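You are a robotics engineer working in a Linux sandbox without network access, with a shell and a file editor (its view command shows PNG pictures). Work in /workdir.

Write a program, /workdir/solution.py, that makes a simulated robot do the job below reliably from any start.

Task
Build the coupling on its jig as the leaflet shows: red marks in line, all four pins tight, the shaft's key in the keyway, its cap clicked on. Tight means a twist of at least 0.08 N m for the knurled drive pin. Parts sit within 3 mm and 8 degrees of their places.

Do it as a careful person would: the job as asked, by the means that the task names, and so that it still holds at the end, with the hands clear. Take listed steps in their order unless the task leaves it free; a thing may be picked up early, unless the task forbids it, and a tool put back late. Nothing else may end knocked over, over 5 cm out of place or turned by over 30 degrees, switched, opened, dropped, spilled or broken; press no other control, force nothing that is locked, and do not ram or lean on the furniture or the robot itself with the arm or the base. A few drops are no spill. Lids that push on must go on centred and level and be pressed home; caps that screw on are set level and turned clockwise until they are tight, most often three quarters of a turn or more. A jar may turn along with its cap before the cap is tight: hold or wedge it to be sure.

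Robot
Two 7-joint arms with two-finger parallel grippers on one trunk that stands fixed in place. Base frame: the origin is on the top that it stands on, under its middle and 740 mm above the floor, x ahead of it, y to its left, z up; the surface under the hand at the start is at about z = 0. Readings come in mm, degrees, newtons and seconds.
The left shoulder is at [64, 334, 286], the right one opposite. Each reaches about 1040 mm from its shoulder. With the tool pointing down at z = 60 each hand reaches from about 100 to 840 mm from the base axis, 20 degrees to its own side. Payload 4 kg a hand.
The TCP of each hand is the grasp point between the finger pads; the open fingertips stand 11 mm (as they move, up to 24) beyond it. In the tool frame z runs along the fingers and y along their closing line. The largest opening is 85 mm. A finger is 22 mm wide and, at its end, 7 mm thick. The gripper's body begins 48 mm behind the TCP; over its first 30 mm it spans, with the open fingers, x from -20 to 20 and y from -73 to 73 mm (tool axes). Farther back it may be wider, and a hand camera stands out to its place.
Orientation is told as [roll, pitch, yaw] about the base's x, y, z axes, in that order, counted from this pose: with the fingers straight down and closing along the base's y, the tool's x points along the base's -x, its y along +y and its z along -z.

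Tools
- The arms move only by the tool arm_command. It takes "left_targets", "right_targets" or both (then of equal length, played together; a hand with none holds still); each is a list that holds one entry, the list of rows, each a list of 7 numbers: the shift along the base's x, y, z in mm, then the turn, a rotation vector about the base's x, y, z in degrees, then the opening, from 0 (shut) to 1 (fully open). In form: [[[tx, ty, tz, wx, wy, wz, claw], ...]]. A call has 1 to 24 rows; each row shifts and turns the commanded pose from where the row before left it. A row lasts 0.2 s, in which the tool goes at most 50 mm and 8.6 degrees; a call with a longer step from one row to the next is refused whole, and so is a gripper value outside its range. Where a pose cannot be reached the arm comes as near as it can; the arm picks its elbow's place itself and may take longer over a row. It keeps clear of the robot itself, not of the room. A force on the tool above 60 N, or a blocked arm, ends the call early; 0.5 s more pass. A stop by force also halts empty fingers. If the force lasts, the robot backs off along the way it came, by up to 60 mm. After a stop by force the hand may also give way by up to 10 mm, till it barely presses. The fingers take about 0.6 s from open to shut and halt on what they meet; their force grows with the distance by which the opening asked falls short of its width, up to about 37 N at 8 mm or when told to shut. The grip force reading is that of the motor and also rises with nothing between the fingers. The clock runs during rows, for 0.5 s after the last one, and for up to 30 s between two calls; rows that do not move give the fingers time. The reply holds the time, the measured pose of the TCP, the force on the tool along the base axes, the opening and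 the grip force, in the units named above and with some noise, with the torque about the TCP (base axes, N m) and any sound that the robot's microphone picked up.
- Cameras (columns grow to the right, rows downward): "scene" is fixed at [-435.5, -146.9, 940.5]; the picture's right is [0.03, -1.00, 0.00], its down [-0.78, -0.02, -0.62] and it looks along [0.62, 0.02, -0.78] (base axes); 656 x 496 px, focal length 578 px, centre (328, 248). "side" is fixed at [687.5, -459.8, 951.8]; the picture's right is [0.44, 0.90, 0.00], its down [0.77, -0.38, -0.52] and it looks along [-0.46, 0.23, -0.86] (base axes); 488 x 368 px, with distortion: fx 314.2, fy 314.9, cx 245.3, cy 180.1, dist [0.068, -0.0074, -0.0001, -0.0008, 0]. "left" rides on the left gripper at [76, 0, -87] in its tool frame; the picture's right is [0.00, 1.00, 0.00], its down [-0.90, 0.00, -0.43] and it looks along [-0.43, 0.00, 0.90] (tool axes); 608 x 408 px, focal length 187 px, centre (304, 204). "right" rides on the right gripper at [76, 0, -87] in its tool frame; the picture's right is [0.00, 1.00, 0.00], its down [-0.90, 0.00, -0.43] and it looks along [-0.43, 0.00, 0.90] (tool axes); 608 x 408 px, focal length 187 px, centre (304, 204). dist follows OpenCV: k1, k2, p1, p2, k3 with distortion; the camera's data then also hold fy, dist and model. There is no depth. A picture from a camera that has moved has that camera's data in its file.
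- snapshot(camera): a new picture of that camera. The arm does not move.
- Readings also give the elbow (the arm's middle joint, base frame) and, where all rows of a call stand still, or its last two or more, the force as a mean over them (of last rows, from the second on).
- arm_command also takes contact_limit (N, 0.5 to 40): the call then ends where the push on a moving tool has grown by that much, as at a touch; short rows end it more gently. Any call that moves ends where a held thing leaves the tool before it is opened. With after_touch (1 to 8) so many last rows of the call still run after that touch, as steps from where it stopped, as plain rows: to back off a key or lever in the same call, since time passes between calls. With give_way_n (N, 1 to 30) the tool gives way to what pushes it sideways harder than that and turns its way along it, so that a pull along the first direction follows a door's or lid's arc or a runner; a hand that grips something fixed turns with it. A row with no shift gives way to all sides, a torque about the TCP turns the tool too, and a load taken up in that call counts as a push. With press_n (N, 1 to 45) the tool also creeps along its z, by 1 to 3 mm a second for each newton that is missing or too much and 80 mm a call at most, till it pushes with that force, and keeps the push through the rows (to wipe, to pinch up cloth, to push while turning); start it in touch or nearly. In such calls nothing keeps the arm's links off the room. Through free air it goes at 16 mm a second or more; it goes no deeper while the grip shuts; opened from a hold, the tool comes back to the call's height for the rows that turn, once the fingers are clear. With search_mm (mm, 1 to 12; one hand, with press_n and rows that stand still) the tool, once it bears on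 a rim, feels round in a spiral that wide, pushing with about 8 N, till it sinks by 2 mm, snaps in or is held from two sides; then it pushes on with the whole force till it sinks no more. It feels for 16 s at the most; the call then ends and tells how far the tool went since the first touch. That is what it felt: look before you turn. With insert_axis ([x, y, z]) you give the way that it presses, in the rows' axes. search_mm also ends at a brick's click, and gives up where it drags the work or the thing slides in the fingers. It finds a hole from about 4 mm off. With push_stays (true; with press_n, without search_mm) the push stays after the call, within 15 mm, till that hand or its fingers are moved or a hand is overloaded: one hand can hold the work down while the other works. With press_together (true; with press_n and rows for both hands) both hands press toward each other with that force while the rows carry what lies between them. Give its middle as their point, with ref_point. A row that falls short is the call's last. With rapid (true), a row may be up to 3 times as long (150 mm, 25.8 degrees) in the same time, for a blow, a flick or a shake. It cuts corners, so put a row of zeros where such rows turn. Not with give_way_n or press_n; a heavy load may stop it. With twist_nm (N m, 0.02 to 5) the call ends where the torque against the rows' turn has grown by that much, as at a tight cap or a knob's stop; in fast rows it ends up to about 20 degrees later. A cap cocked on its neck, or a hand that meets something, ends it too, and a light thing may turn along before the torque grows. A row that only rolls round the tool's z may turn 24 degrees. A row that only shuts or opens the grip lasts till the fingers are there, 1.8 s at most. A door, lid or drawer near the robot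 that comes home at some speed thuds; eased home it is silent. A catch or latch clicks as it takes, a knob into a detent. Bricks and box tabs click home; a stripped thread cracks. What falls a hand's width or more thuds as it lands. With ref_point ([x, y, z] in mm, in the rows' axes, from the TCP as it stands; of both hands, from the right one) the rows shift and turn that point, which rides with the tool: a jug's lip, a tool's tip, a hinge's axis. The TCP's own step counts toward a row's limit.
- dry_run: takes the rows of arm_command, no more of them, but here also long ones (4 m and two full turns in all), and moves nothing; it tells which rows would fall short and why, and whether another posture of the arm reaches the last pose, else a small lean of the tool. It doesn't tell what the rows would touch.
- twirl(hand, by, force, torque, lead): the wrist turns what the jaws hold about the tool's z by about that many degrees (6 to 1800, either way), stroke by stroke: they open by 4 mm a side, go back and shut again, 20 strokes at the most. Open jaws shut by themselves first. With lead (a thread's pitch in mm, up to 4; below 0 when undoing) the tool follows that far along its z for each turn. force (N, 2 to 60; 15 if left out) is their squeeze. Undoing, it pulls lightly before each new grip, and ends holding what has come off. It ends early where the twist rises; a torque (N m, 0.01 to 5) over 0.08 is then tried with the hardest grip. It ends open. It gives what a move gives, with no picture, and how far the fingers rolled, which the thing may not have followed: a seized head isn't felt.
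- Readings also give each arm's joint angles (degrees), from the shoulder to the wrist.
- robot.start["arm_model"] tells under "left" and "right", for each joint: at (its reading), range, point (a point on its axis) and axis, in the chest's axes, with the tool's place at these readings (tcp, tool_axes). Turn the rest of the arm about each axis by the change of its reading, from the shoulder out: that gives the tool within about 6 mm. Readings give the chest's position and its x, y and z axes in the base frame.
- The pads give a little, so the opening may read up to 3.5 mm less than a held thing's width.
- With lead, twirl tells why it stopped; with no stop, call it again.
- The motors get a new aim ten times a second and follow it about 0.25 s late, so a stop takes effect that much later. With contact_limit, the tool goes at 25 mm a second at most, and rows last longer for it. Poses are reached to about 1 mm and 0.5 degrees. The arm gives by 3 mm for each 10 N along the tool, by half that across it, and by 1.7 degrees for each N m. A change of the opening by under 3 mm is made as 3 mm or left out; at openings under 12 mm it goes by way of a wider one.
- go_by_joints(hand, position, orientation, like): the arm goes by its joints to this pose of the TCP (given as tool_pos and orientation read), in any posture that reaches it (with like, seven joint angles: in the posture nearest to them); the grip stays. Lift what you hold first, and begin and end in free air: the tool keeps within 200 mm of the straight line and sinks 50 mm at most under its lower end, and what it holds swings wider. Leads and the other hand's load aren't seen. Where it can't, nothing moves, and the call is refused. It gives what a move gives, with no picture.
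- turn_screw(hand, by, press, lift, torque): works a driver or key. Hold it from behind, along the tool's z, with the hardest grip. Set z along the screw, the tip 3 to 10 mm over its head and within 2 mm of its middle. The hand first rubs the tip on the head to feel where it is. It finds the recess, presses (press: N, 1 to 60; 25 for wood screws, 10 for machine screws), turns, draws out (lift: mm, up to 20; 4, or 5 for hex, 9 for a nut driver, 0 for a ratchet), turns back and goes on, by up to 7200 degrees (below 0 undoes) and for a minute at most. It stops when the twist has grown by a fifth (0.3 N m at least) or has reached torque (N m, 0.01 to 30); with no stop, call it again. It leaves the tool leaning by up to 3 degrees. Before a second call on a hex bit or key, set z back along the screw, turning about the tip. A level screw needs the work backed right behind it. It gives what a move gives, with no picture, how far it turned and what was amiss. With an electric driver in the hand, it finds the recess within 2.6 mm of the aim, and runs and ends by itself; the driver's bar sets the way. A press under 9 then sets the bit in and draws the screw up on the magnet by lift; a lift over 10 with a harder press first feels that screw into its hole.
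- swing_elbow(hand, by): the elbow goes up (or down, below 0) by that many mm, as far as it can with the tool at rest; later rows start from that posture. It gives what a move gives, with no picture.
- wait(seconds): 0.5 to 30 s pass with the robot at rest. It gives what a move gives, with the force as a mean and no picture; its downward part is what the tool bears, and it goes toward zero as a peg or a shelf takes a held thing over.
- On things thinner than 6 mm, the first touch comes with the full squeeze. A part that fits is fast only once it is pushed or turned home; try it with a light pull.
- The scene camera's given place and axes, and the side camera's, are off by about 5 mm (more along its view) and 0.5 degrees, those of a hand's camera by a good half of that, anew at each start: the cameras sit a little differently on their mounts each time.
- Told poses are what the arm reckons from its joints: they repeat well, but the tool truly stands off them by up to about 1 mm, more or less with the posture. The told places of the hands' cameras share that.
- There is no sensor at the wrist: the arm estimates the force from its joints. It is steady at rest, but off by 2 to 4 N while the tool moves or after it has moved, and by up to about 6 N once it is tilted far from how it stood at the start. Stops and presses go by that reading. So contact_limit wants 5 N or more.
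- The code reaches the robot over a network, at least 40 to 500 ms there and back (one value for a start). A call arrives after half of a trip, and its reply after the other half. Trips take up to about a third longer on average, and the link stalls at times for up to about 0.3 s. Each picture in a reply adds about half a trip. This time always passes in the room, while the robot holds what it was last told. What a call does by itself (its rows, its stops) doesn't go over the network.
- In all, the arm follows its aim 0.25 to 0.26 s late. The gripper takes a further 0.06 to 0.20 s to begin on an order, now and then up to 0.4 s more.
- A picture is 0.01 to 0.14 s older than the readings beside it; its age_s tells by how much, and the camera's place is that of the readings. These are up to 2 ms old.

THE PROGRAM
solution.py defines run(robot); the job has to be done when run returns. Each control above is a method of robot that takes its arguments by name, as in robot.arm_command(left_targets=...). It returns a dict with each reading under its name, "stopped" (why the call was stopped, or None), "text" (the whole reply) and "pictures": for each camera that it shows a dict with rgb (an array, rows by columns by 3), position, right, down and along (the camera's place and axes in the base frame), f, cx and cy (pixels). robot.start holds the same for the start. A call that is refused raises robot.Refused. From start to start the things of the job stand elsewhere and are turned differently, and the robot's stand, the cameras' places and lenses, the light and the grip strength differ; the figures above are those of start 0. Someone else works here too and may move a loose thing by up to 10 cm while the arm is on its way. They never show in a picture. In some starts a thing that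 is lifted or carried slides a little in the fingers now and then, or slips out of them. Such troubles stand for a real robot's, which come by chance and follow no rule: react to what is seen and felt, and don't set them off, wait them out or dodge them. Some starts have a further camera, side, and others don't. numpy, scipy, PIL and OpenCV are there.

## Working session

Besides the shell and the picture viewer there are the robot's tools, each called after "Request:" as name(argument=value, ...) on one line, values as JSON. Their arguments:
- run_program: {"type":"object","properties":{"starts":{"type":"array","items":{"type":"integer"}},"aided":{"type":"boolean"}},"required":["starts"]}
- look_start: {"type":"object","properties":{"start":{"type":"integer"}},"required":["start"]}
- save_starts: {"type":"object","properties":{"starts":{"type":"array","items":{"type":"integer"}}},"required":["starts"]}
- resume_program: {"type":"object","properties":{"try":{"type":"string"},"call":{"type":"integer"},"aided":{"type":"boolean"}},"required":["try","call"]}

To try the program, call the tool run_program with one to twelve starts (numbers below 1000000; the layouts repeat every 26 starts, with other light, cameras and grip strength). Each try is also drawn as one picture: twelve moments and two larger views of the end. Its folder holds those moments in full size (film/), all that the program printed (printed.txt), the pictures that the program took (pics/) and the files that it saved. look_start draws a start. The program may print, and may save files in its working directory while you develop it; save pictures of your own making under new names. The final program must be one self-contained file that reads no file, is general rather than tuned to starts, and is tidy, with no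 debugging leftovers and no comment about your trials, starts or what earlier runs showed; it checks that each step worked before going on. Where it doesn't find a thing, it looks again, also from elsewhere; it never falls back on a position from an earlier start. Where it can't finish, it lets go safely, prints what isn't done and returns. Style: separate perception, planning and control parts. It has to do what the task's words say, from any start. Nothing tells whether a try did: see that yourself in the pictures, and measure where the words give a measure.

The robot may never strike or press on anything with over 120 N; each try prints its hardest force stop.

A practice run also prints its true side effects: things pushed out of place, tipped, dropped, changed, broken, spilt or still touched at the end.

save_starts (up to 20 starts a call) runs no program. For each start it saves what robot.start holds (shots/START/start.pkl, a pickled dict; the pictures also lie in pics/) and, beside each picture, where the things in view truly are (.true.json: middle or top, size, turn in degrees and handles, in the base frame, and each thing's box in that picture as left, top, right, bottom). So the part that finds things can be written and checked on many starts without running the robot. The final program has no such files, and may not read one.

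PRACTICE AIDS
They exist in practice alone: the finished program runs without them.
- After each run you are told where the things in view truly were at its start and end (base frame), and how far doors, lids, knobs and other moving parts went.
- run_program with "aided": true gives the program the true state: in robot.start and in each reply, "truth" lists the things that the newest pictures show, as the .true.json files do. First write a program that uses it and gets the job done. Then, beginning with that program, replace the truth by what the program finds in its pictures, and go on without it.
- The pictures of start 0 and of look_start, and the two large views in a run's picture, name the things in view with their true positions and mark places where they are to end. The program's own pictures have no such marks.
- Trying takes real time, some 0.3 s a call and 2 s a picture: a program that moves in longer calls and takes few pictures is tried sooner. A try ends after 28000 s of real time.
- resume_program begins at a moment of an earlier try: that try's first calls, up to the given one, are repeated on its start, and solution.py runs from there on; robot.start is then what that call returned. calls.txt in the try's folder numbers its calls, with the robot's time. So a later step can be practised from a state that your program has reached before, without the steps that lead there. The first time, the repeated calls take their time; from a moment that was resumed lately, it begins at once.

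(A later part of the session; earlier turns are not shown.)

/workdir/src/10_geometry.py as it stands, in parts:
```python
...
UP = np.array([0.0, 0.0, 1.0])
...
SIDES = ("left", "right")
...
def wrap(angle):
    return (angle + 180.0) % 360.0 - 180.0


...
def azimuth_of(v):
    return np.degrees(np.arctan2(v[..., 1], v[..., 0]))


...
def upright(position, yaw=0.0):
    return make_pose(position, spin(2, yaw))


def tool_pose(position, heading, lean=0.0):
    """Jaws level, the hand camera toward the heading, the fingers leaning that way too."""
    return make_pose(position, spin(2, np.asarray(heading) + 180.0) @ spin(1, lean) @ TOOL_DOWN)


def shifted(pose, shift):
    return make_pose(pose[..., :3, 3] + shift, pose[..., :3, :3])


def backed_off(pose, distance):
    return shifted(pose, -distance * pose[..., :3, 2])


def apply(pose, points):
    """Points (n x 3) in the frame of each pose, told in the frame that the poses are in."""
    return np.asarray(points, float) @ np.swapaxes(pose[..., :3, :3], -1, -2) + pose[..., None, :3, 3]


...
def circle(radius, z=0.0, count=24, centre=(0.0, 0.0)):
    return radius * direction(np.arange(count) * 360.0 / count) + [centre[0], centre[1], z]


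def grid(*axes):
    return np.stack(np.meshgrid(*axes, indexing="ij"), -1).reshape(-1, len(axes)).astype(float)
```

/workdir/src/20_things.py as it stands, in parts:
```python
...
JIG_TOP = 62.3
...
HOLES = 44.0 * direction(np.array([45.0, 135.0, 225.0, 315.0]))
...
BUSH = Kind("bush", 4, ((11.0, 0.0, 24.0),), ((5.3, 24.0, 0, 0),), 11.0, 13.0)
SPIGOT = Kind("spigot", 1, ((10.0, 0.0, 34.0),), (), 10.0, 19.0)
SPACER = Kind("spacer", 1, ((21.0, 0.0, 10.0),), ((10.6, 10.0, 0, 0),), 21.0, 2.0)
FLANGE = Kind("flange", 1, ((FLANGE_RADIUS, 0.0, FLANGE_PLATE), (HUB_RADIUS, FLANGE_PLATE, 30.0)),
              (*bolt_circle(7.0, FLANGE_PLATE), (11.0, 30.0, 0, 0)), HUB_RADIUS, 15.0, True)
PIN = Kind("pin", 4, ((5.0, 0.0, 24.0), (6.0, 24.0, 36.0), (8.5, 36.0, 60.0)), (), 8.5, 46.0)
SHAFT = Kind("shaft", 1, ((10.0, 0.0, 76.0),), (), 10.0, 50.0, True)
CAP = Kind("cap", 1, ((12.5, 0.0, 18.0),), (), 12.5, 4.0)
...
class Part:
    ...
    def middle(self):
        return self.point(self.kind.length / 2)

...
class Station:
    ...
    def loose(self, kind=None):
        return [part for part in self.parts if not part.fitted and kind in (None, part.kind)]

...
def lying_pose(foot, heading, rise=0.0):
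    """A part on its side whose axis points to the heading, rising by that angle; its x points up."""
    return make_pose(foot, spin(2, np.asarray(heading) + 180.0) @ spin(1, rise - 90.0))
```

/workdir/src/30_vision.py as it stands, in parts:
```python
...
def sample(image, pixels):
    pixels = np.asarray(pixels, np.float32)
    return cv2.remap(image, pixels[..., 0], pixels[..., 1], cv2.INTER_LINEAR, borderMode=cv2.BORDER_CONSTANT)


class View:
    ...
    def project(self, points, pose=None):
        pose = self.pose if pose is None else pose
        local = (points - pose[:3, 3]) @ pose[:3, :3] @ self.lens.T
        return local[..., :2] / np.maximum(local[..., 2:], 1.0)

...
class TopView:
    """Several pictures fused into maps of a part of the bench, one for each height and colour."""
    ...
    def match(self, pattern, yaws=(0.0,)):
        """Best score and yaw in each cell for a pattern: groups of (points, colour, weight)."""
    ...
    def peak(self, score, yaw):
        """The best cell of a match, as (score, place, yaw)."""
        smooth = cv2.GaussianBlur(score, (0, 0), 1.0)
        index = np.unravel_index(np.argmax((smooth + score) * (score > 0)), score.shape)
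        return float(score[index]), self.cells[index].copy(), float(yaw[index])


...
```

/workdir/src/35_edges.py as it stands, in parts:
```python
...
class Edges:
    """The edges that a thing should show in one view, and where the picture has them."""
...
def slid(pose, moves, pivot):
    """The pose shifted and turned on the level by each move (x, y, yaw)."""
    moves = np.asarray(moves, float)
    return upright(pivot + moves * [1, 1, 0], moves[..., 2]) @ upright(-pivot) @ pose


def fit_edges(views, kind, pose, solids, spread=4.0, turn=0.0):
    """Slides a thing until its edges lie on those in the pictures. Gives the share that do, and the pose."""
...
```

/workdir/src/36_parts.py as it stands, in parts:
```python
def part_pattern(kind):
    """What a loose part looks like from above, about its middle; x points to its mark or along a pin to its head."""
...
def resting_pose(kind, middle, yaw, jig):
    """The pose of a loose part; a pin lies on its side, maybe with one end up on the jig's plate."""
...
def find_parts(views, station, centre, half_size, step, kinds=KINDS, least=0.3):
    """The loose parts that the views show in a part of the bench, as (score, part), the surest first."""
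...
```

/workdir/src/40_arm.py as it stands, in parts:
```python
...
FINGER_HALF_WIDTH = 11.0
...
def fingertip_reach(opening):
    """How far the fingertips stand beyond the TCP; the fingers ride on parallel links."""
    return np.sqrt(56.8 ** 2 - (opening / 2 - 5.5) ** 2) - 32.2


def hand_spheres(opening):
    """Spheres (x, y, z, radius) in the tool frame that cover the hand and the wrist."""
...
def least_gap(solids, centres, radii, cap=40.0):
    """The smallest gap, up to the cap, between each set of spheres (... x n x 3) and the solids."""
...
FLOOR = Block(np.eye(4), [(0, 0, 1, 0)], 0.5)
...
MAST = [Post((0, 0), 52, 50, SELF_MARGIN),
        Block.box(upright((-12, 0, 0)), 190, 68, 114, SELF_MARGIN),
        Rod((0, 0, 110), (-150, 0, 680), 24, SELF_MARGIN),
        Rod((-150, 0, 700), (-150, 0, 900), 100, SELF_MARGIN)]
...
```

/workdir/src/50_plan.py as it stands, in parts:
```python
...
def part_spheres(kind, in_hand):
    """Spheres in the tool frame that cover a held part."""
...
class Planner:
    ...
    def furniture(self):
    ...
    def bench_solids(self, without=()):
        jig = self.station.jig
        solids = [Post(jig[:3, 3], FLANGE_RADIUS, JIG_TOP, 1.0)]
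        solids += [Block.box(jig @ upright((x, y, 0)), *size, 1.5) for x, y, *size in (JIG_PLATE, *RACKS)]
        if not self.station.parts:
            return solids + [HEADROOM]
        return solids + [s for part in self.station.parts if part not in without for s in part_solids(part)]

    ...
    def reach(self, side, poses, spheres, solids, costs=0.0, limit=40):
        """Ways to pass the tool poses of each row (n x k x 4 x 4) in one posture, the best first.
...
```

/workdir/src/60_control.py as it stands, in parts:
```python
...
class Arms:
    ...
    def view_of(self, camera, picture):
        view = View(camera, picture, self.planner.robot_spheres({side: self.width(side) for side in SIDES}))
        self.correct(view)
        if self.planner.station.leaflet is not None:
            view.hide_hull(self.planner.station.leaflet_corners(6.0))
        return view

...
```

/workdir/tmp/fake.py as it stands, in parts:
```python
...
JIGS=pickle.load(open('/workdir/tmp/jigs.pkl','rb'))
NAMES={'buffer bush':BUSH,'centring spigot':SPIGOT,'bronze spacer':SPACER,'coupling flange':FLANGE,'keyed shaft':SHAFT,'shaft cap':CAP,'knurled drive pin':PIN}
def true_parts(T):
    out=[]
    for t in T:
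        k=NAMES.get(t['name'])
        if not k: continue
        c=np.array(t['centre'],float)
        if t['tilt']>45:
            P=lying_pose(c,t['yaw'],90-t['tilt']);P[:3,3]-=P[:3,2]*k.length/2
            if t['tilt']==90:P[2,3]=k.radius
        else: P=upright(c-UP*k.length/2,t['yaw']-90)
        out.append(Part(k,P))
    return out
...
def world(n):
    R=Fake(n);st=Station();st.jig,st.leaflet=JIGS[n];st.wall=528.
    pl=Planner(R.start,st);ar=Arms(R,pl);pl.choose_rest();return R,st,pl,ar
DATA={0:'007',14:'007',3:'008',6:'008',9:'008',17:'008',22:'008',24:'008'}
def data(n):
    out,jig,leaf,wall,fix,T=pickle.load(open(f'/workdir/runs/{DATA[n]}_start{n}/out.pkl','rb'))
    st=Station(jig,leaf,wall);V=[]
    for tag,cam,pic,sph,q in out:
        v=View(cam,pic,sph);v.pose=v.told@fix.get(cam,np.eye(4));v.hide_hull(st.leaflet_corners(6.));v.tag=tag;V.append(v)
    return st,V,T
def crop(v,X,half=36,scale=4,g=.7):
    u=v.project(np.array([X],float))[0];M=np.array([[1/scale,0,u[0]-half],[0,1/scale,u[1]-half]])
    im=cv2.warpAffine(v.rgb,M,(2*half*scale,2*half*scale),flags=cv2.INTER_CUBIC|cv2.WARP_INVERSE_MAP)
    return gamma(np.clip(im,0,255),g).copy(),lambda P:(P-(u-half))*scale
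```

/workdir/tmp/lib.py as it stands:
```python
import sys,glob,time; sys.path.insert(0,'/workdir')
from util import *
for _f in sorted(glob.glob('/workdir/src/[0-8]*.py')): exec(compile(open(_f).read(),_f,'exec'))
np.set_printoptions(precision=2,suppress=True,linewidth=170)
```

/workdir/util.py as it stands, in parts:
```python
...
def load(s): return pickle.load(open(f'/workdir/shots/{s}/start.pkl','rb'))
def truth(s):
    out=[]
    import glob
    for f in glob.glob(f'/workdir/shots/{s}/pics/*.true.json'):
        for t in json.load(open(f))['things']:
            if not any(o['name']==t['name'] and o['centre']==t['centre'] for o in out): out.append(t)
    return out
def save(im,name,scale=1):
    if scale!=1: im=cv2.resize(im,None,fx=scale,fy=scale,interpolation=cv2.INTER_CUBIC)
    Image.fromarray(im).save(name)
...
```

```bash
cd /workdir; cat >> src/36_parts.py <<'E'


def best_views(views, point, count):
    """The views that show a point largest."""
    def size(view):
        pixels = view.project(point + circle(8.0, 0.0, 6))
        toward = point - view.pose[:3, 3]
        return (sample(view.visible, pixels[None]).min() > 0.9) * view.lens[0, 0] * -toward[2] / (toward @ toward)

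    return [view for view in sorted(views, key=size, reverse=True)[:count] if size(view) > 0]


def refine_part(views, part, jig, solids, spread=4.0):
    """Sets a loose part's pose by its edges; gives the share of them that the views bear out."""
    turn = 5.0 if part.kind in (PIN, FLANGE) else 0.0
    share, part.pose = fit_edges(views, part.kind, part.pose, solids, spread, turn)
    if part.kind is PIN:
        pose = resting_pose(PIN, part.middle, azimuth_of(part.pose[:3, 2]), jig)
        share, part.pose = fit_edges(views, PIN, pose, solids, 2.0, 2.5)
    return share
E
cat > tmp/t7.py <<'E'
exec(open('/workdir/tmp/fake.py').read())
rows=[]
for n in (map(int,sys.argv[1:]) if sys.argv[1:] else DATA):
    st,V,T=data(n);TP=true_parts(T)
    W=[v for v in V if v.tag in('survey',)];t=time.time()
    F=find_parts(W,st,st.jig[:3,3],650,2.0,least=.25)
    good=[];bad=[];seen=[];row=[]
    for sc,p in F:
        sh=refine_part(best_views(W,p.middle,3),p,st.jig,[])
        m=[q for q in TP if q.kind is p.kind and np.linalg.norm(q.middle-p.middle)<10]
        if m:
            seen+=m;e=np.linalg.norm(m[0].middle-p.middle);i=2 if p.kind is PIN else 0
            v=[v for v in V if isinstance(v.tag,dict) and np.linalg.norm(v.tag['centre']-m[0].middle)<2][:1]
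            sh2=refine_part(v,p,st.jig,[]);e2=np.linalg.norm(m[0].middle-p.middle)
            good.append('%s %.2f,%.2f,%.2f/%.1f,%.1f%s'%(p.kind.name[:3],sc,sh,sh2,e,e2,'/%.0f°'%wrap(azimuth_of(p.pose[:3,i])-azimuth_of(m[0].pose[:3,i])) if p.kind in(FLANGE,) else ''))
            if p.kind is PIN and v:
                im,f=crop(v[0],p.middle,32,3)
                for u in f(Edges(v[0],p.kind,p.pose,[]).pixels(p.pose)): cv2.circle(im,tuple(np.round(u*16).astype(int)),10,(255,0,0),-1,cv2.LINE_AA,4)
                row.append(im)
        else: bad.append('%s %.2f,%.2f'%(p.kind.name[:3],sc,sh))
    rows.append(np.hstack((row+[row[0]*0]*4)[:4]))
    print(n,len(W),'%.1fs'%(time.time()-t),*good);print('   FALSE',*bad,' MISSED',[(q.kind.name,q.middle) for q in TP if q not in seen])
save(np.hstack([np.vstack(rows[:4]),np.vstack(rows[4:])]),'tmp/a.png')
E
python3 tmp/t7.py
```

```text
0 22 6.7s pin 0.90,0.45,0.43/1.8,2.4 sha 0.89,0.42,0.54/2.1,1.3 spa 0.88,0.38,0.53/1.5,0.7 pin 0.88,0.35,0.49/1.5,0.6 spi 0.87,0.43,0.46/1.2,1.4 pin 0.85,0.41,0.43/0.5,2.2 fla 0.85,0.46,0.54/0.3,1.1/2° bus 0.65,0.58,0.60/0.5,0.6 bus 0.65,0.60,0.67/1.3,0.4 cap 0.62,0.38,0.66/0.8,0.3 bus 0.62,0.52,0.63/1.6,1.2 bus 0.57,0.56,0.83/1.6,1.7 pin 0.46,0.37,0.51/2.8,3.0
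   FALSE sha 0.63,0.07 sha 0.58,0.11 spi 0.56,0.12 spi 0.56,0.14 pin 0.55,0.00 sha 0.54,0.05 spi 0.45,0.05 bus 0.37,0.16 pin 0.37,0.23 bus 0.32,0.18 bus 0.32,0.11  MISSED []
14 22 6.2s pin 0.97,0.38,0.55/1.2,2.7 spa 0.90,0.45,0.66/0.9,0.2 fla 0.88,0.47,0.49/0.3,0.4/-1° pin 0.82,0.44,0.48/2.7,2.7 spi 0.80,0.50,0.64/0.8,0.7 pin 0.80,0.46,0.51/1.4,1.6 pin 0.76,0.50,0.51/2.4,2.4 bus 0.71,0.46,0.70/0.4,0.6 cap 0.65,0.54,0.72/1.0,0.0 bus 0.65,0.51,0.54/0.4,0.3 sha 0.65,0.67,0.89/1.7,1.5 bus 0.59,0.59,0.70/0.8,0.2 bus 0.56,0.58,0.65/1.6,0.5
   FALSE sha 0.58,0.10 spi 0.53,0.10 sha 0.46,0.09 sha 0.44,0.12 spi 0.41,0.27 spi 0.36,0.23 pin 0.27,0.13  MISSED []
3 22 6.9s sha 0.94,0.43,0.59/1.7,2.6 spa 0.94,0.47,0.49/0.2,0.4 pin 0.93,0.50,0.51/2.2,0.5 spi 0.91,0.45,0.51/2.2,0.6 fla 0.82,0.41,0.48/1.5,0.3/-0° pin 0.79,0.45,0.47/2.2,2.5 pin 0.78,0.38,0.44/1.3,1.1 pin 0.71,0.37,0.49/1.2,0.9 bus 0.65,0.55,0.69/0.7,0.7 cap 0.64,0.40,0.61/2.0,0.3 bus 0.64,0.66,0.65/1.2,1.1 bus 0.61,0.60,0.75/1.5,1.8 bus 0.57,0.50,0.65/1.5,0.6
   FALSE spi 0.57,0.09 sha 0.55,0.06 spi 0.54,0.19 sha 0.52,0.07 sha 0.52,0.09 spi 0.45,0.10 bus 0.34,0.09 bus 0.31,0.22 pin 0.29,0.22 pin 0.29,0.55 bus 0.28,0.12  MISSED []
6 22 6.6s pin 0.93,0.45,0.55/1.9,2.6 spa 0.90,0.46,0.64/0.5,0.8 pin 0.89,0.44,0.49/2.1,3.8 spi 0.88,0.34,0.49/0.3,0.5 pin 0.86,0.38,0.53/2.1,4.5 sha 0.85,0.51,0.37/2.4,2.5 fla 0.84,0.51,0.52/0.2,0.6/-1° pin 0.73,0.42,0.43/2.2,1.4 bus 0.69,0.50,0.62/2.0,0.6 bus 0.65,0.40,0.65/1.2,0.9 cap 0.62,0.47,0.62/0.5,1.3 bus 0.60,0.52,0.72/1.3,1.1 bus 0.58,0.48,0.76/1.1,0.9
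   FALSE spi 0.47,0.12 spi 0.42,0.07 sha 0.41,0.21 spi 0.41,0.05 sha 0.38,0.05 sha 0.37,0.11  MISSED []
9 22 6.7s spi 0.90,0.41,0.42/0.7,0.4 pin 0.87,0.42,0.56/1.8,1.0 pin 0.87,0.48,0.45/2.4,2.3 fla 0.86,0.55,0.52/0.3,0.7/0° spa 0.81,0.50,0.57/0.7,0.5 sha 0.78,0.53,0.57/0.6,2.3 cap 0.75,0.53,0.84/0.5,0.9 pin 0.70,0.42,0.51/1.7,2.6 bus 0.66,0.57,0.83/0.9,0.9 bus 0.58,0.69,0.71/1.0,1.1 bus 0.56,0.72,0.69/0.7,0.9 bus 0.55,0.52,0.75/0.6,0.4 pin 0.46,0.40,0.60/2.3,2.0
   FALSE spi 0.59,0.07 sha 0.58,0.05 spi 0.54,0.15 sha 0.49,0.07 sha 0.48,0.08 spi 0.44,0.13 bus 0.35,0.06 pin 0.33,0.33 bus 0.27,0.11 bus 0.25,0.32  MISSED []
17 22 6.5s spi 0.81,0.35,0.69/3.6,0.3 spa 0.79,0.39,0.61/4.0,0.4 sha 0.78,0.50,0.60/3.6,1.7 cap 0.74,0.41,0.70/2.5,1.1 bus 0.65,0.50,0.75/2.1,0.9 pin 0.62,0.34,0.49/4.8,4.1 fla 0.59,0.32,0.60/8.0,1.2/1° bus 0.56,0.54,0.63/4.4,0.7 pin 0.55,0.33,0.44/4.5,2.5 pin 0.53,0.32,0.56/1.5,1.3 bus 0.42,0.36,0.71/3.7,1.1 bus 0.33,0.38,0.62/3.5,1.4 pin 0.30,0.36,0.46/4.0,2.2
   FALSE spi 0.61,0.24 sha 0.58,0.09 sha 0.52,0.07 sha 0.46,0.05 spi 0.39,0.15 spi 0.34,0.12  MISSED []
22 22 6.5s pin 0.91,0.42,0.53/0.6,2.5 fla 0.85,0.51,0.52/0.5,0.4/-0° sha 0.85,0.36,0.62/3.1,0.8 pin 0.81,0.48,0.48/2.3,2.5 cap 0.75,0.47,0.86/1.4,0.9 pin 0.70,0.32,0.53/1.6,1.9 spi 0.70,0.38,0.49/3.8,1.5 bus 0.63,0.41,0.74/4.3,0.9 spa 0.61,0.41,0.58/1.2,0.5 bus 0.59,0.54,0.75/3.0,0.4 pin 0.54,0.31,0.55/1.8,1.7 bus 0.51,0.49,0.55/5.1,0.2 bus 0.46,0.36,0.75/5.2,0.3
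   FALSE spi 0.51,0.30 sha 0.51,0.11 sha 0.48,0.13 sha 0.43,0.13 spi 0.39,0.13 spi 0.38,0.05 bus 0.30,0.15 bus 0.30,0.13  MISSED []
24 22 6.6s sha 0.95,0.58,0.83/2.5,2.0 fla 0.91,0.44,0.60/0.5,0.5/1° spi 0.86,0.62,0.62/1.0,0.3 pin 0.84,0.38,0.41/1.5,2.0 pin 0.80,0.38,0.57/1.5,3.1 spa 0.75,0.42,0.65/1.2,1.0 cap 0.73,0.34,0.61/0.7,1.4 bus 0.65,0.46,0.74/0.4,0.6 pin 0.64,0.42,0.54/3.1,1.9 bus 0.61,0.57,0.58/0.6,1.1 pin 0.54,0.40,0.51/2.4,1.9 bus 0.54,0.55,0.77/0.7,0.5 bus 0.51,0.59,0.85/1.1,0.3
   FALSE sha 0.60,0.10 sha 0.52,0.04 sha 0.51,0.10 spi 0.48,0.09 spi 0.46,0.20 spi 0.45,0.31  MISSED []
```

View /workdir/tmp/a.png

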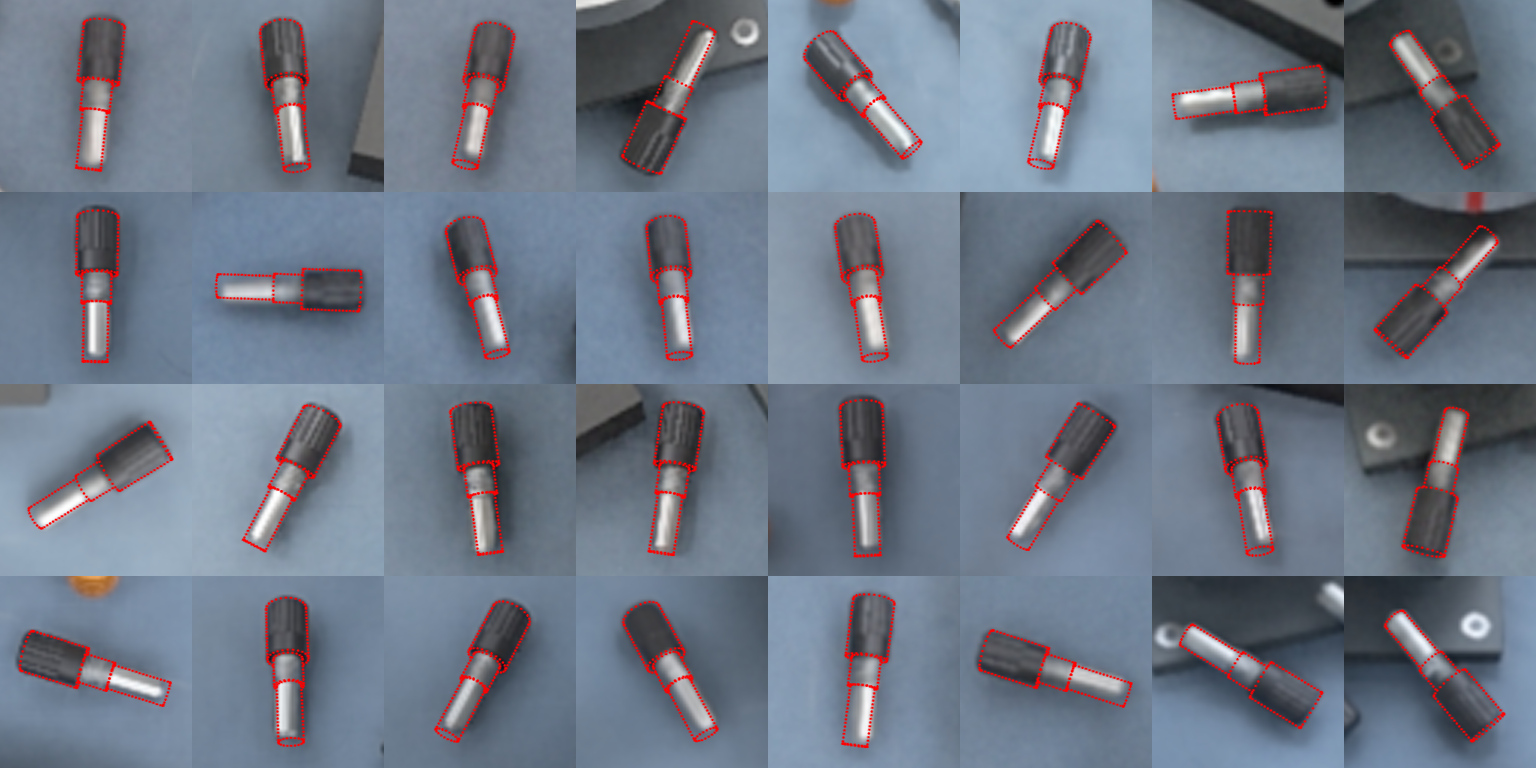

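```bash
cd /workdir; cat > src/55_grasp.py <<'E'


@dataclass
class Seat:
    """Where a part is to go. The hand lets go of it with the part still so far above that pose."""
    pose: np.ndarray
    entry: float = 0.0  # how far above the pose the part enters its hole
    short: float = 0.0
    on_bench: bool = False


@dataclass
class Transfer:
    pick: Reach  # from the look, down to the grasp, and lifted
    place: Reach  # from the hover, down to the seat, and drawn back
    opening: float
    seat: Seat
    cost: float


LOOK_DISTANCE = 60.0
HOVER_HEIGHT = 42.0
LIFT_HEIGHT = 70.0
RELEASE_PLAY = 9.0


def grasp_poses(part, headings, lean):
    """Tool poses with level jaws on a part, the pads bearing on it as broadly as they can."""
    kind = part.kind
    if part.lying:
        point = part.point(max(kind.length - 11.0, kind.length / 2))
        depth = min(point[2] - 2.0, 8.0)
    else:
        depth = min((kind.length - kind.grip_from) / 2, 12.0)
        point = np.array([*part.middle[:2], part.middle[2] - kind.length / 2 + kind.grip_from + depth])
    sine, cosine = abs(np.sin(np.radians(lean))), np.cos(np.radians(lean))
    aside = max(0.0, FINGER_HALF_WIDTH - depth / max(2 * sine, 1e-6))
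    back = (depth - (FINGER_HALF_WIDTH - aside) * sine) / cosine
    pad = (-np.sign(lean) * aside, 0.0, fingertip_reach(2 * kind.grip_radius) - back)
    poses = tool_pose((0, 0, 0), headings, lean)
    poses[:, :3, 3] = point - apply(poses, [pad])[:, 0]
    return poses


def grasp_families(part):
    """(cost, tool poses) for each way of holding a part; the poses of one family hold it alike."""
    if part.lying:
        foot = azimuth_of(-part.pose[:3, 2])
        options = [(0.0, 0, 45), (0.2, 0, 35), (0.5, 0, 55), (0.6, 0, 22), (0.8, 180, -18), (1.0, 180, 0), (1.6, 0, 0),
                   (2.0, 180, 22), (2.0, 0, -18), (2.5, 180, 45)]
        return [(cost, grasp_poses(part, np.array([foot + turn]), lean)) for cost, turn, lean in options]
    headings = azimuth_of(part.pose[:3, 0]) + np.arange(0.0, 360.0, 7.5)
    return [(abs(lean) / 15, grasp_poses(part, headings, lean)) for lean in (0, 12, -12, 25, -24, 38, 50, 62)]


def seated_poses(seat, kind):
    """All poses that count as that seat: any turn about the vertical, unless a key or mark fixes it."""
    turns = np.zeros(1) if kind.keyed and not seat.on_bench else np.arange(0.0, 360.0, 15.0)
    return slid(shifted(seat.pose, seat.short * UP), grid([0], [0], turns), apply(seat.pose, [(0, 0, kind.length / 2)])[0])


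class TransferPlanner:
    """Chooses the arm, the grasp and the postures that take a part to a seat."""

    def __init__(self, planner):
        self.planner, self.station = planner, planner.station

    def picks(self, side, part, grasps, opening):
        width = 2 * part.kind.grip_radius
        poses = np.stack([*(backed_off(grasps, d) for d in (LOOK_DISTANCE, 30.0, 12.0, 0.0)), grasps,
                          shifted(grasps, 25.0 * UP), shifted(grasps, LIFT_HEIGHT * UP)], 1)
        spheres = [hand_spheres(opening)] * 4 + [hand_spheres(width)] * 3
        return self.planner.reach(side, poses, spheres, self.planner.bench_solids([part]) + [FLOOR], limit=60)

    def places(self, side, part, seat, tools, in_hand):
        width = 2 * part.kind.grip_radius
        hover = seat.entry - seat.short + (LIFT_HEIGHT if seat.on_bench else HOVER_HEIGHT)
        poses = np.stack([shifted(tools, hover * UP), shifted(tools, hover / 2 * UP), tools,
                          backed_off(tools, 20.0), backed_off(tools, 50.0)], 1)
        loaded = np.vstack([hand_spheres(width), part_spheres(part.kind, in_hand)])
        spheres = [loaded, hand_spheres(width)] + [hand_spheres(width + RELEASE_PLAY)] * 3
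        return self.planner.reach(side, poses, spheres, self.planner.bench_solids([part]) + [FLOOR], limit=60)

    def direct(self, part, seat, side_costs):
        """The best transfer in one grasp, or None."""
        best, targets = None, seated_poses(seat, part.kind)
        for grip_cost, grasps in grasp_families(part):
            holds = np.linalg.inv(grasps) @ part.pose
            tilt = np.degrees(np.arccos(np.clip(-(targets[0] @ np.linalg.inv(holds[0]))[2, 2], -1, 1)))
            if not seat.on_bench and tilt > (100.0 if part.lying else 13.0):
                continue
            for side, side_cost in side_costs.items():
                for play, play_cost in ((20.0, 0.0), (12.0, 0.5), (7.0, 1.5)):
                    cost = grip_cost + side_cost + play_cost
                    if best and best.cost < cost + 0.5:
                        break
                    opening = 2 * part.kind.grip_radius + play
                    picks = self.picks(side, part, grasps, opening)
                    for pick, place in self._paired(side, part, seat, picks, holds, targets):
                        if not best or cost + pick.cost + place.cost < best.cost:
                            best = Transfer(pick, place, opening, seat, cost + pick.cost + place.cost)
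                    if picks and part.lying:
                        break
        return best

    def _paired(self, side, part, seat, picks, holds, targets):
        if not picks:
            return []
        if len(targets) > 1:
            hold = holds[picks[0].index]
            return [(picks[0], place) for place in self.places(side, part, seat, targets @ np.linalg.inv(hold), hold)[:1]]
        tools = targets[0] @ np.linalg.inv(holds[[pick.index for pick in picks]])
        return [(picks[place.index], place) for place in self.places(side, part, seat, tools, holds[0])]

    def free_spots(self, part):
        """Clear places on the bench, those that suit both arms first."""
        planner, jig = self.planner, self.station.jig
        spots = apply(jig, grid(np.arange(-200, 201, 20), np.arange(-400, 401, 20), [0]))
        solids = planner.bench_solids([part]) + planner.furniture() + MAST
        room = least_gap(solids, spots[:, None] + 5 * UP, np.zeros(1), 200.0) - max(part.kind.radius, 25.0)
        spans = np.array([np.linalg.norm(spots - model.base, axis=1) for model in planner.models.values()])
        costs = (((spans - 470) / 200) ** 4).sum(0) + 3 * np.maximum(0, 1 - room / 60) ** 2
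        chosen = []
        for k in np.argsort(costs):
            if room[k] > 15 and spans[:, k].min() > 150 and all(np.linalg.norm(spots[k] - s) > 70 for s in chosen):
                chosen.append(spots[k])
        return chosen[:10]

    def staged(self, part, seat, side_costs):
        """A transfer to a spot on the bench from which the part can go to its seat, or None."""
        kind, pose = part.kind, part.pose
        for spot in self.free_spots(part):
            flat = resting_pose(kind, spot, 0.0, self.station.jig)
            first = self.direct(part, Seat(flat, on_bench=True), side_costs)
            if first is None:
                continue
            part.pose = first.place.poses[2] @ np.linalg.inv(first.pick.poses[4]) @ pose
            second = self.direct(part, seat, side_costs)
            part.pose = pose
            if second:
                return first
        return None
E
cat > tmp/t8.py <<'E'
exec(open('/workdir/tmp/fake.py').read())
def seats(jig):
    z=JIG_TOP;S=lambda p,zz,e,sh=0:Seat(jig@upright(np.add(p,(0,0,zz))),e,sh)
    O=(0,0,0)
    return [(BUSH,S(h,z-14,14,3)) for h in HOLES]+[(SPIGOT,S(O,z-14,14)),(SPACER,S(O,z,20)),(FLANGE,S(O,z+10,10))]+[(PIN,S(h,z-14,36,11)) for h in HOLES]+[(SHAFT,S(O,z+20,20)),(CAP,S(O,z+82,14))]
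def lean(T): return round(np.degrees(np.arctan2(T[2,0],-T[2,2])))
for n in (map(int,sys.argv[1:]) if sys.argv[1:] else STARTS):
    if n==14 or n in DATA:
        if n==14: JIGS[14]=(data(14)[0].jig,data(14)[0].leaflet)
    R,st,pl,ar=world(n);st.parts=true_parts(truth(n));tp=TransferPlanner(pl);t=time.time();out=[]
    for kind,seat in seats(st.jig):
        cost={s:0. for s in SIDES};done=False
        for part in st.loose(kind):
            x=tp.direct(part,seat,cost)
            if x: out.append('%s:%s%d/%d(%.1f)'%(kind.name[:3],x.pick.side[0],lean(x.pick.poses[0]),lean(x.place.poses[0]),x.cost));done=True;break
        if not done:
          for part in st.loose(kind):
            x=tp.staged(part,seat,cost)
            if x: out.append('%s:STAGE-%s%d(%.1f)'%(kind.name[:3],x.pick.side[0],lean(x.pick.poses[0]),x.cost));done=True;break
        if not done: out.append('%s:FAIL%s'%(kind.name[:3],part.middle.round()))
        part.pose,part.fitted=seat.pose,True
    print(n,'%.0fs'%(time.time()-t),*out,flush=True)
E
(python3 tmp/t8.py 0 1 2 3 4 5 6 7 8 9 10 11 12 > tmp/o1.txt & python3 tmp/t8.py 13 14 15 16 17 18 20 21 22 23 24 25 > tmp/o2.txt; wait); cat tmp/o1.txt tmp/o2.txt
```

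```text
0 20s bus:l-12/-12(2.2) bus:l0/0(2.4) bus:l0/0(1.4) bus:r12/12(2.5) spi:l0/0(0.9) spa:l0/0(2.4) fla:r0/0(1.4) pin:r22/-68(2.5) pin:r22/-80(2.9) pin:r45/-45(1.5) pin:STAGE-r-18(5.0) sha:l0/0(0.5) cap:l0/0(1.9)
1 21s bus:r0/0(1.7) bus:l0/0(1.6) bus:r0/0(1.5) bus:l12/12(5.6) spi:STAGE-r25(3.6) spa:r0/0(2.3) fla:l12/12(1.7) pin:l22/-68(4.9) pin:r22/-68(2.2) pin:l45/-45(2.2) pin:FAIL[ -44. -114.    9.] sha:r0/0(0.3) cap:r0/0(1.4)
2 21s bus:r12/12(3.7) bus:r0/0(1.3) bus:r0/0(2.1) bus:l12/12(2.7) spi:STAGE-r-24(2.9) spa:r0/0(2.3) fla:r12/12(1.8) pin:r22/-68(4.8) pin:r-18/72(3.0) pin:r45/-45(2.2) pin:r22/-68(4.3) sha:r0/0(0.4) cap:r0/0(1.4)
3 24s bus:r0/0(1.7) bus:r0/0(1.5) bus:l0/0(1.3) bus:r0/0(2.1) spi:l-12/-12(2.4) spa:l0/0(2.3) fla:r0/0(0.9) pin:r22/-68(2.3) pin:r45/-45(2.1) pin:r-18/72(2.8) pin:STAGE-l45(4.3) sha:l0/0(0.3) cap:l-12/-12(2.1)
4 27s bus:l0/0(1.7) bus:r12/12(2.2) bus:l0/0(1.4) bus:STAGE-r50(5.5) spi:l0/0(0.9) spa:l0/0(3.0) fla:r0/0(1.3) pin:r45/-45(2.7) pin:r45/-45(1.9) pin:STAGE-r-18(4.8) pin:STAGE-r22(4.1) sha:l0/0(1.0) cap:l0/0(1.5)
5 25s bus:r0/0(1.9) bus:l0/0(1.4) bus:l-12/-12(2.1) bus:r0/0(2.3) spi:l0/0(0.9) spa:l0/0(2.4) fla:l0/0(0.6) pin:r45/-45(2.1) pin:r35/-55(2.9) pin:STAGE-r-18(4.3) pin:FAIL[ 406. -464.    9.] sha:l0/0(0.7) cap:l-12/-12(2.7)
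6 36s bus:r0/0(1.8) bus:l0/0(2.2) bus:r12/12(2.7) bus:r0/0(1.5) spi:STAGE-r-24(2.9) spa:r0/0(2.2) fla:l-12/-12(2.0) pin:l22/-68(2.6) pin:r45/-45(1.9) pin:STAGE-r0(4.3) pin:FAIL[ -6. 105.   9.] sha:r12/12(1.5) cap:l0/0(2.6)
7 35s bus:l0/0(1.3) bus:r12/12(2.3) bus:l0/0(1.3) bus:r12/12(2.4) spi:FAIL[  4. -77.  17.] spa:l0/0(2.3) fla:l0/0(0.4) pin:l22/-68(4.0) pin:STAGE-l22(4.0) pin:STAGE-r0(3.8) pin:FAIL[ 169. -277.    9.] sha:l0/0(0.5) cap:STAGE-l38(4.6)
8 23s bus:r12/12(2.9) bus:l0/0(1.4) bus:l-12/-12(2.2) bus:r12/12(2.5) spi:STAGE-r38(4.3) spa:l0/0(2.3) fla:r12/12(1.8) pin:r22/-68(3.2) pin:r45/-45(2.4) pin:l22/-68(2.7) pin:STAGE-r-18(4.3) sha:l0/0(2.4) cap:l0/0(1.4)
9 25s bus:r0/0(1.7) bus:r0/0(1.5) bus:r0/0(1.7) bus:l-12/-12(2.0) spi:l0/0(0.8) spa:STAGE-l-24(3.9) fla:r0/0(0.7) pin:r22/-68(2.4) pin:r45/-45(1.5) pin:r45/-58(2.8) pin:STAGE-l0(4.6) sha:STAGE-l50(4.9) cap:l0/0(1.3)
10 24s bus:l0/0(1.4) bus:l0/0(1.3) bus:r0/0(1.8) bus:l0/0(2.0) spi:l0/0(0.9) spa:l12/12(2.9) fla:r0/0(1.4) pin:r45/-45(1.6) pin:r45/-45(4.3) pin:r45/-45(2.4) pin:FAIL[ 319. -374.    9.] sha:l0/0(0.5) cap:l-12/-12(2.9)
11 26s bus:r0/0(1.9) bus:r0/0(1.3) bus:r-12/-12(2.6) bus:r12/12(1.9) spi:r0/0(0.7) spa:r12/12(3.0) fla:l-12/-12(2.9) pin:l22/-68(3.8) pin:l45/-45(2.2) pin:l35/-55(2.4) pin:STAGE-r0(3.4) sha:STAGE-r-24(2.7) cap:r12/12(2.3)
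12 24s bus:r0/0(1.8) bus:r0/0(1.6) bus:r0/0(1.8) bus:l0/0(1.3) spi:l0/0(0.9) spa:l0/0(2.3) fla:r0/0(0.9) pin:r45/-45(2.2) pin:l45/-45(2.8) pin:r-18/72(2.5) pin:STAGE-r0(3.8) sha:l0/0(0.8) cap:l0/0(1.4)
13 23s bus:l0/0(1.4) bus:l0/0(1.4) bus:r12/12(2.0) bus:r12/12(2.4) spi:l0/0(0.8) spa:l0/0(2.3) fla:r0/0(1.1) pin:r45/-45(2.5) pin:r45/-45(3.5) pin:r45/-45(2.1) pin:r35/-55(3.4) sha:l0/0(0.9) cap:l0/0(1.4)
14 22s bus:r0/0(2.1) bus:r0/0(2.0) bus:r0/0(1.6) bus:r0/0(1.6) spi:r12/12(1.6) spa:r0/0(2.3) fla:l12/12(2.4) pin:l45/-45(2.7) pin:r35/-55(1.9) pin:l-18/72(3.5) pin:STAGE-r-18(4.7) sha:r-12/-12(2.7) cap:r0/0(1.4)
15 25s bus:l0/0(1.4) bus:r12/12(3.1) bus:l0/0(1.5) bus:STAGE-r50(5.8) spi:l0/0(1.3) spa:l0/0(2.3) fla:l0/0(1.5) pin:r45/-45(2.8) pin:r45/-45(3.2) pin:r45/-45(2.7) pin:FAIL[ 182. -326.    9.] sha:r0/0(1.4) cap:l12/12(3.5)
16 22s bus:r0/0(1.7) bus:l0/0(2.0) bus:r0/0(1.6) bus:l0/0(1.4) spi:l0/0(1.1) spa:l0/0(2.3) fla:l0/0(0.9) pin:r45/-45(1.5) pin:r45/-45(1.8) pin:r45/-45(2.5) pin:FAIL[ 426. -297.    9.] sha:l0/0(0.7) cap:l0/0(1.7)
17 32s bus:r0/0(1.7) bus:r0/0(1.9) bus:r0/0(2.0) bus:r0/0(2.0) spi:r0/0(1.7) spa:r0/0(2.6) fla:l0/0(1.1) pin:l45/-55(3.9) pin:r35/-55(2.1) pin:STAGE-l0(4.8) pin:STAGE-l0(3.9) sha:r0/0(0.7) cap:STAGE-r25(3.9)
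18 25s bus:r0/0(1.9) bus:r0/0(1.5) bus:r0/0(1.7) bus:r0/0(2.2) spi:STAGE-r50(5.8) spa:l0/0(2.7) fla:l0/0(0.3) pin:r45/-45(2.2) pin:r22/-68(3.8) pin:STAGE-r-18(4.3) pin:FAIL[ 302. -347.    9.] sha:l0/0(0.2) cap:l0/0(1.3)
20 25s bus:r0/0(1.6) bus:l12/12(2.5) bus:r0/0(1.7) bus:l0/0(2.3) spi:r0/0(1.1) spa:r0/0(2.8) fla:l-12/-12(2.5) pin:r55/-35(3.2) pin:l45/-45(1.7) pin:l-18/72(2.8) pin:STAGE-r22(4.5) sha:STAGE-l50(5.3) cap:r0/0(1.7)
21 29s bus:l0/0(1.4) bus:l0/0(1.4) bus:l-12/-12(2.3) bus:r12/12(2.8) spi:l0/0(1.6) spa:STAGE-l-24(4.2) fla:r-12/-12(2.0) pin:r45/-45(2.3) pin:r45/-45(2.1) pin:l35/-55(2.5) pin:STAGE-l-18(5.8) sha:l0/0(0.5) cap:l0/0(1.6)
22 19s bus:r0/0(1.6) bus:r12/12(2.7) bus:r0/0(1.7) bus:r0/0(2.1) spi:STAGE-l-24(3.2) spa:l12/12(3.7) fla:l-12/-12(2.9) pin:r35/-55(2.8) pin:l55/-46(4.3) pin:r35/-55(2.4) pin:STAGE-r0(4.6) sha:STAGE-r-24(3.6) cap:r0/0(1.3)
23 23s bus:r0/0(1.7) bus:l0/0(1.4) bus:l0/0(1.3) bus:r0/0(2.2) spi:l-12/-12(2.1) spa:l0/0(2.5) fla:r0/0(1.0) pin:r35/-55(2.4) pin:r45/-57(2.8) pin:r45/-45(2.4) pin:STAGE-l-18(4.2) sha:l0/0(0.8) cap:l-12/-12(2.7)
24 31s bus:r-12/-12(2.6) bus:l0/0(2.0) bus:l0/0(2.1) bus:STAGE-l50(5.3) spi:r0/0(0.8) spa:l12/12(3.9) fla:l0/0(1.5) pin:l45/-56(2.6) pin:r22/-68(2.2) pin:STAGE-r0(3.7) pin:FAIL[215. 268.  14.] sha:r0/0(0.7) cap:r-12/-12(2.4)
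25 26s bus:l0/0(1.4) bus:r0/0(1.6) bus:l-12/-12(2.2) bus:r0/0(2.2) spi:l0/0(1.0) spa:l12/12(2.9) fla:r12/12(3.2) pin:r45/-45(2.4) pin:r45/-45(1.8) pin:r35/-55(1.9) pin:FAIL[ 463. -423.    9.] sha:l-12/-12(1.6) cap:l0/0(1.4)
```

```bash
cd /workdir; cat > tmp/t9.py <<'E'
exec(open('/workdir/tmp/fake.py').read())
JIGS[14]=(data(14)[0].jig,data(14)[0].leaflet)
PH={};tiles=[]
for n in STARTS:
    R,st,pl,ar=world(n)
    if n in DATA: s2,V,_=data(n);V=[v for v in V if v.tag!='start'];JIGS[n]=(s2.jig,s2.leaflet);st.jig=s2.jig
    else: V=[ar.view_of(c,p) for c,p in R.start['pictures'].items()]
    out=[]
    for t in truth(n):
        if t['name'].endswith('pin'):
            c=np.array(t['centre']);best=(0,0)
            for v in ([V] if n in DATA else [[v] for v in V]):
                top=TopView(v,c,70,1.5);sc,yaw=top.match(part_pattern(PIN),np.arange(0,360,5.));sc*=np.linalg.norm((top.cells-c)[...,:2],axis=-1)<14
                s,p,y=top.peak(sc,yaw);best=max(best,(s,y))
            PH[n,tuple(c)]=best[1];l=apply(np.linalg.inv(st.jig),[c])[0]
            out.append('(%.0f,%.0f) h%.0f %.2f'%(l[0],l[1],wrap(best[1]-azimuth_of(st.jig[:3,0])),best[0]))
    print(n,*out,sep=' | ')
pickle.dump(JIGS,open('tmp/jigs.pkl','wb'));pickle.dump(PH,open('tmp/ph.pkl','wb'))
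E
python3 tmp/t9.py
python3 - <<'E'
p='/workdir/tmp/fake.py';s=open(p).read()
s=s.replace("def true_parts(T):","def true_parts(T,n=None):").replace("P=lying_pose(c,t['yaw'],90-t['tilt'])","P=lying_pose(c,t['yaw'] if n is None else pickle.load(open('/workdir/tmp/ph.pkl','rb'))[n,tuple(c)],90-t['tilt'])")
open(p,'w').write(s)
p='/workdir/tmp/t8.py';s=open(p).read()
s=s.replace("true_parts(truth(n))","true_parts(truth(n),n)").replace("""    if n==14 or n in DATA:
        if n==14: JIGS[14]=(data(14)[0].jig,data(14)[0].leaflet)
""","")
open(p,'w').write(s)
E
```

```text
0 | (-147,103) h40 0.90 | (15,-87) h-135 0.47 | (17,396) h5 0.90 | (7,146) h115 0.88
1 | (-178,18) h100 0.99 | (-101,-6) h15 0.75 | (236,198) h-180 0.99 | (-27,336) h115 0.99
2 | (-33,252) h60 0.89 | (88,-21) h-110 0.81 | (-83,334) h-60 0.98 | (-13,162) h145 0.99
3 | (106,-124) h125 0.95 | (70,379) h-45 0.83 | (8,126) h-40 0.68 | (141,217) h-85 0.85
4 | (-93,53) h20 0.90 | (-18,248) h-20 0.97 | (-216,172) h-35 0.90 | (-70,178) h-155 1.00
5 | (-93,252) h101 0.97 | (-95,124) h111 0.96 | (86,201) h71 0.96 | (-23,282) h-94 0.93
6 | (-19,205) h-95 0.90 | (258,173) h-165 0.84 | (112,80) h-50 0.88 | (131,169) h-70 0.91
7 | (114,-179) h-124 0.98 | (-26,158) h131 0.94 | (-148,243) h166 0.84 | (86,63) h-104 0.76
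8 | (-12,-180) h110 1.00 | (-31,155) h-35 0.98 | (-79,231) h115 0.98 | (-132,5) h160 0.99
9 | (-41,162) h130 0.90 | (133,-16) h55 0.88 | (8,201) h-55 0.72 | (-42,88) h115 0.48
10 | (-83,282) h150 0.99 | (94,169) h-100 0.66 | (-24,161) h-90 1.00 | (-59,164) h-95 1.00
11 | (-133,-60) h-107 1.00 | (-40,391) h38 0.98 | (156,70) h-137 0.85 | (-89,125) h38 1.00
12 | (-125,404) h-95 1.00 | (240,193) h-160 0.98 | (145,172) h85 1.00 | (-49,274) h-115 1.00
13 | (190,83) h-95 0.99 | (-112,104) h-140 1.00 | (209,230) h-65 0.98 | (-136,156) h165 1.00
14 | (144,-22) h45 0.89 | (-70,249) h55 0.84 | (-127,74) h-45 0.95 | (11,332) h75 0.88
15 | (13,156) h-109 0.98 | (220,259) h161 0.98 | (-45,105) h-14 1.00 | (168,-15) h176 0.80
16 | (-63,271) h100 0.96 | (-25,147) h-10 1.00 | (33,336) h45 1.00 | (-45,86) h170 0.87
17 | (128,265) h58 0.57 | (78,-15) h-47 0.35 | (-30,316) h-122 0.71 | (-22,405) h-7 0.70
18 | (187,187) h100 0.97 | (-8,150) h100 0.98 | (-105,175) h-55 0.97 | (80,35) h-100 0.75
20 | (-32,420) h-111 0.98 | (21,304) h34 0.98 | (110,267) h129 0.42 | (114,47) h164 0.48
21 | (195,156) h-79 1.00 | (79,88) h-89 0.84 | (-55,372) h171 0.97 | (145,254) h81 0.98
22 | (-17,258) h31 0.84 | (-30,-94) h-119 0.51 | (-82,160) h-29 0.93 | (132,35) h-109 0.86
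23 | (-28,253) h-129 0.98 | (-91,-96) h1 0.99 | (6,86) h51 0.99 | (-37,156) h-114 0.98
24 | (35,-88) h-55 0.54 | (-23,-92) h-45 0.64 | (-154,277) h30 0.88 | (-13,158) h85 0.86
25 | (132,367) h-139 0.96 | (-36,-151) h-29 0.99 | (19,203) h-99 0.77 | (-99,270) h36 0.99
```

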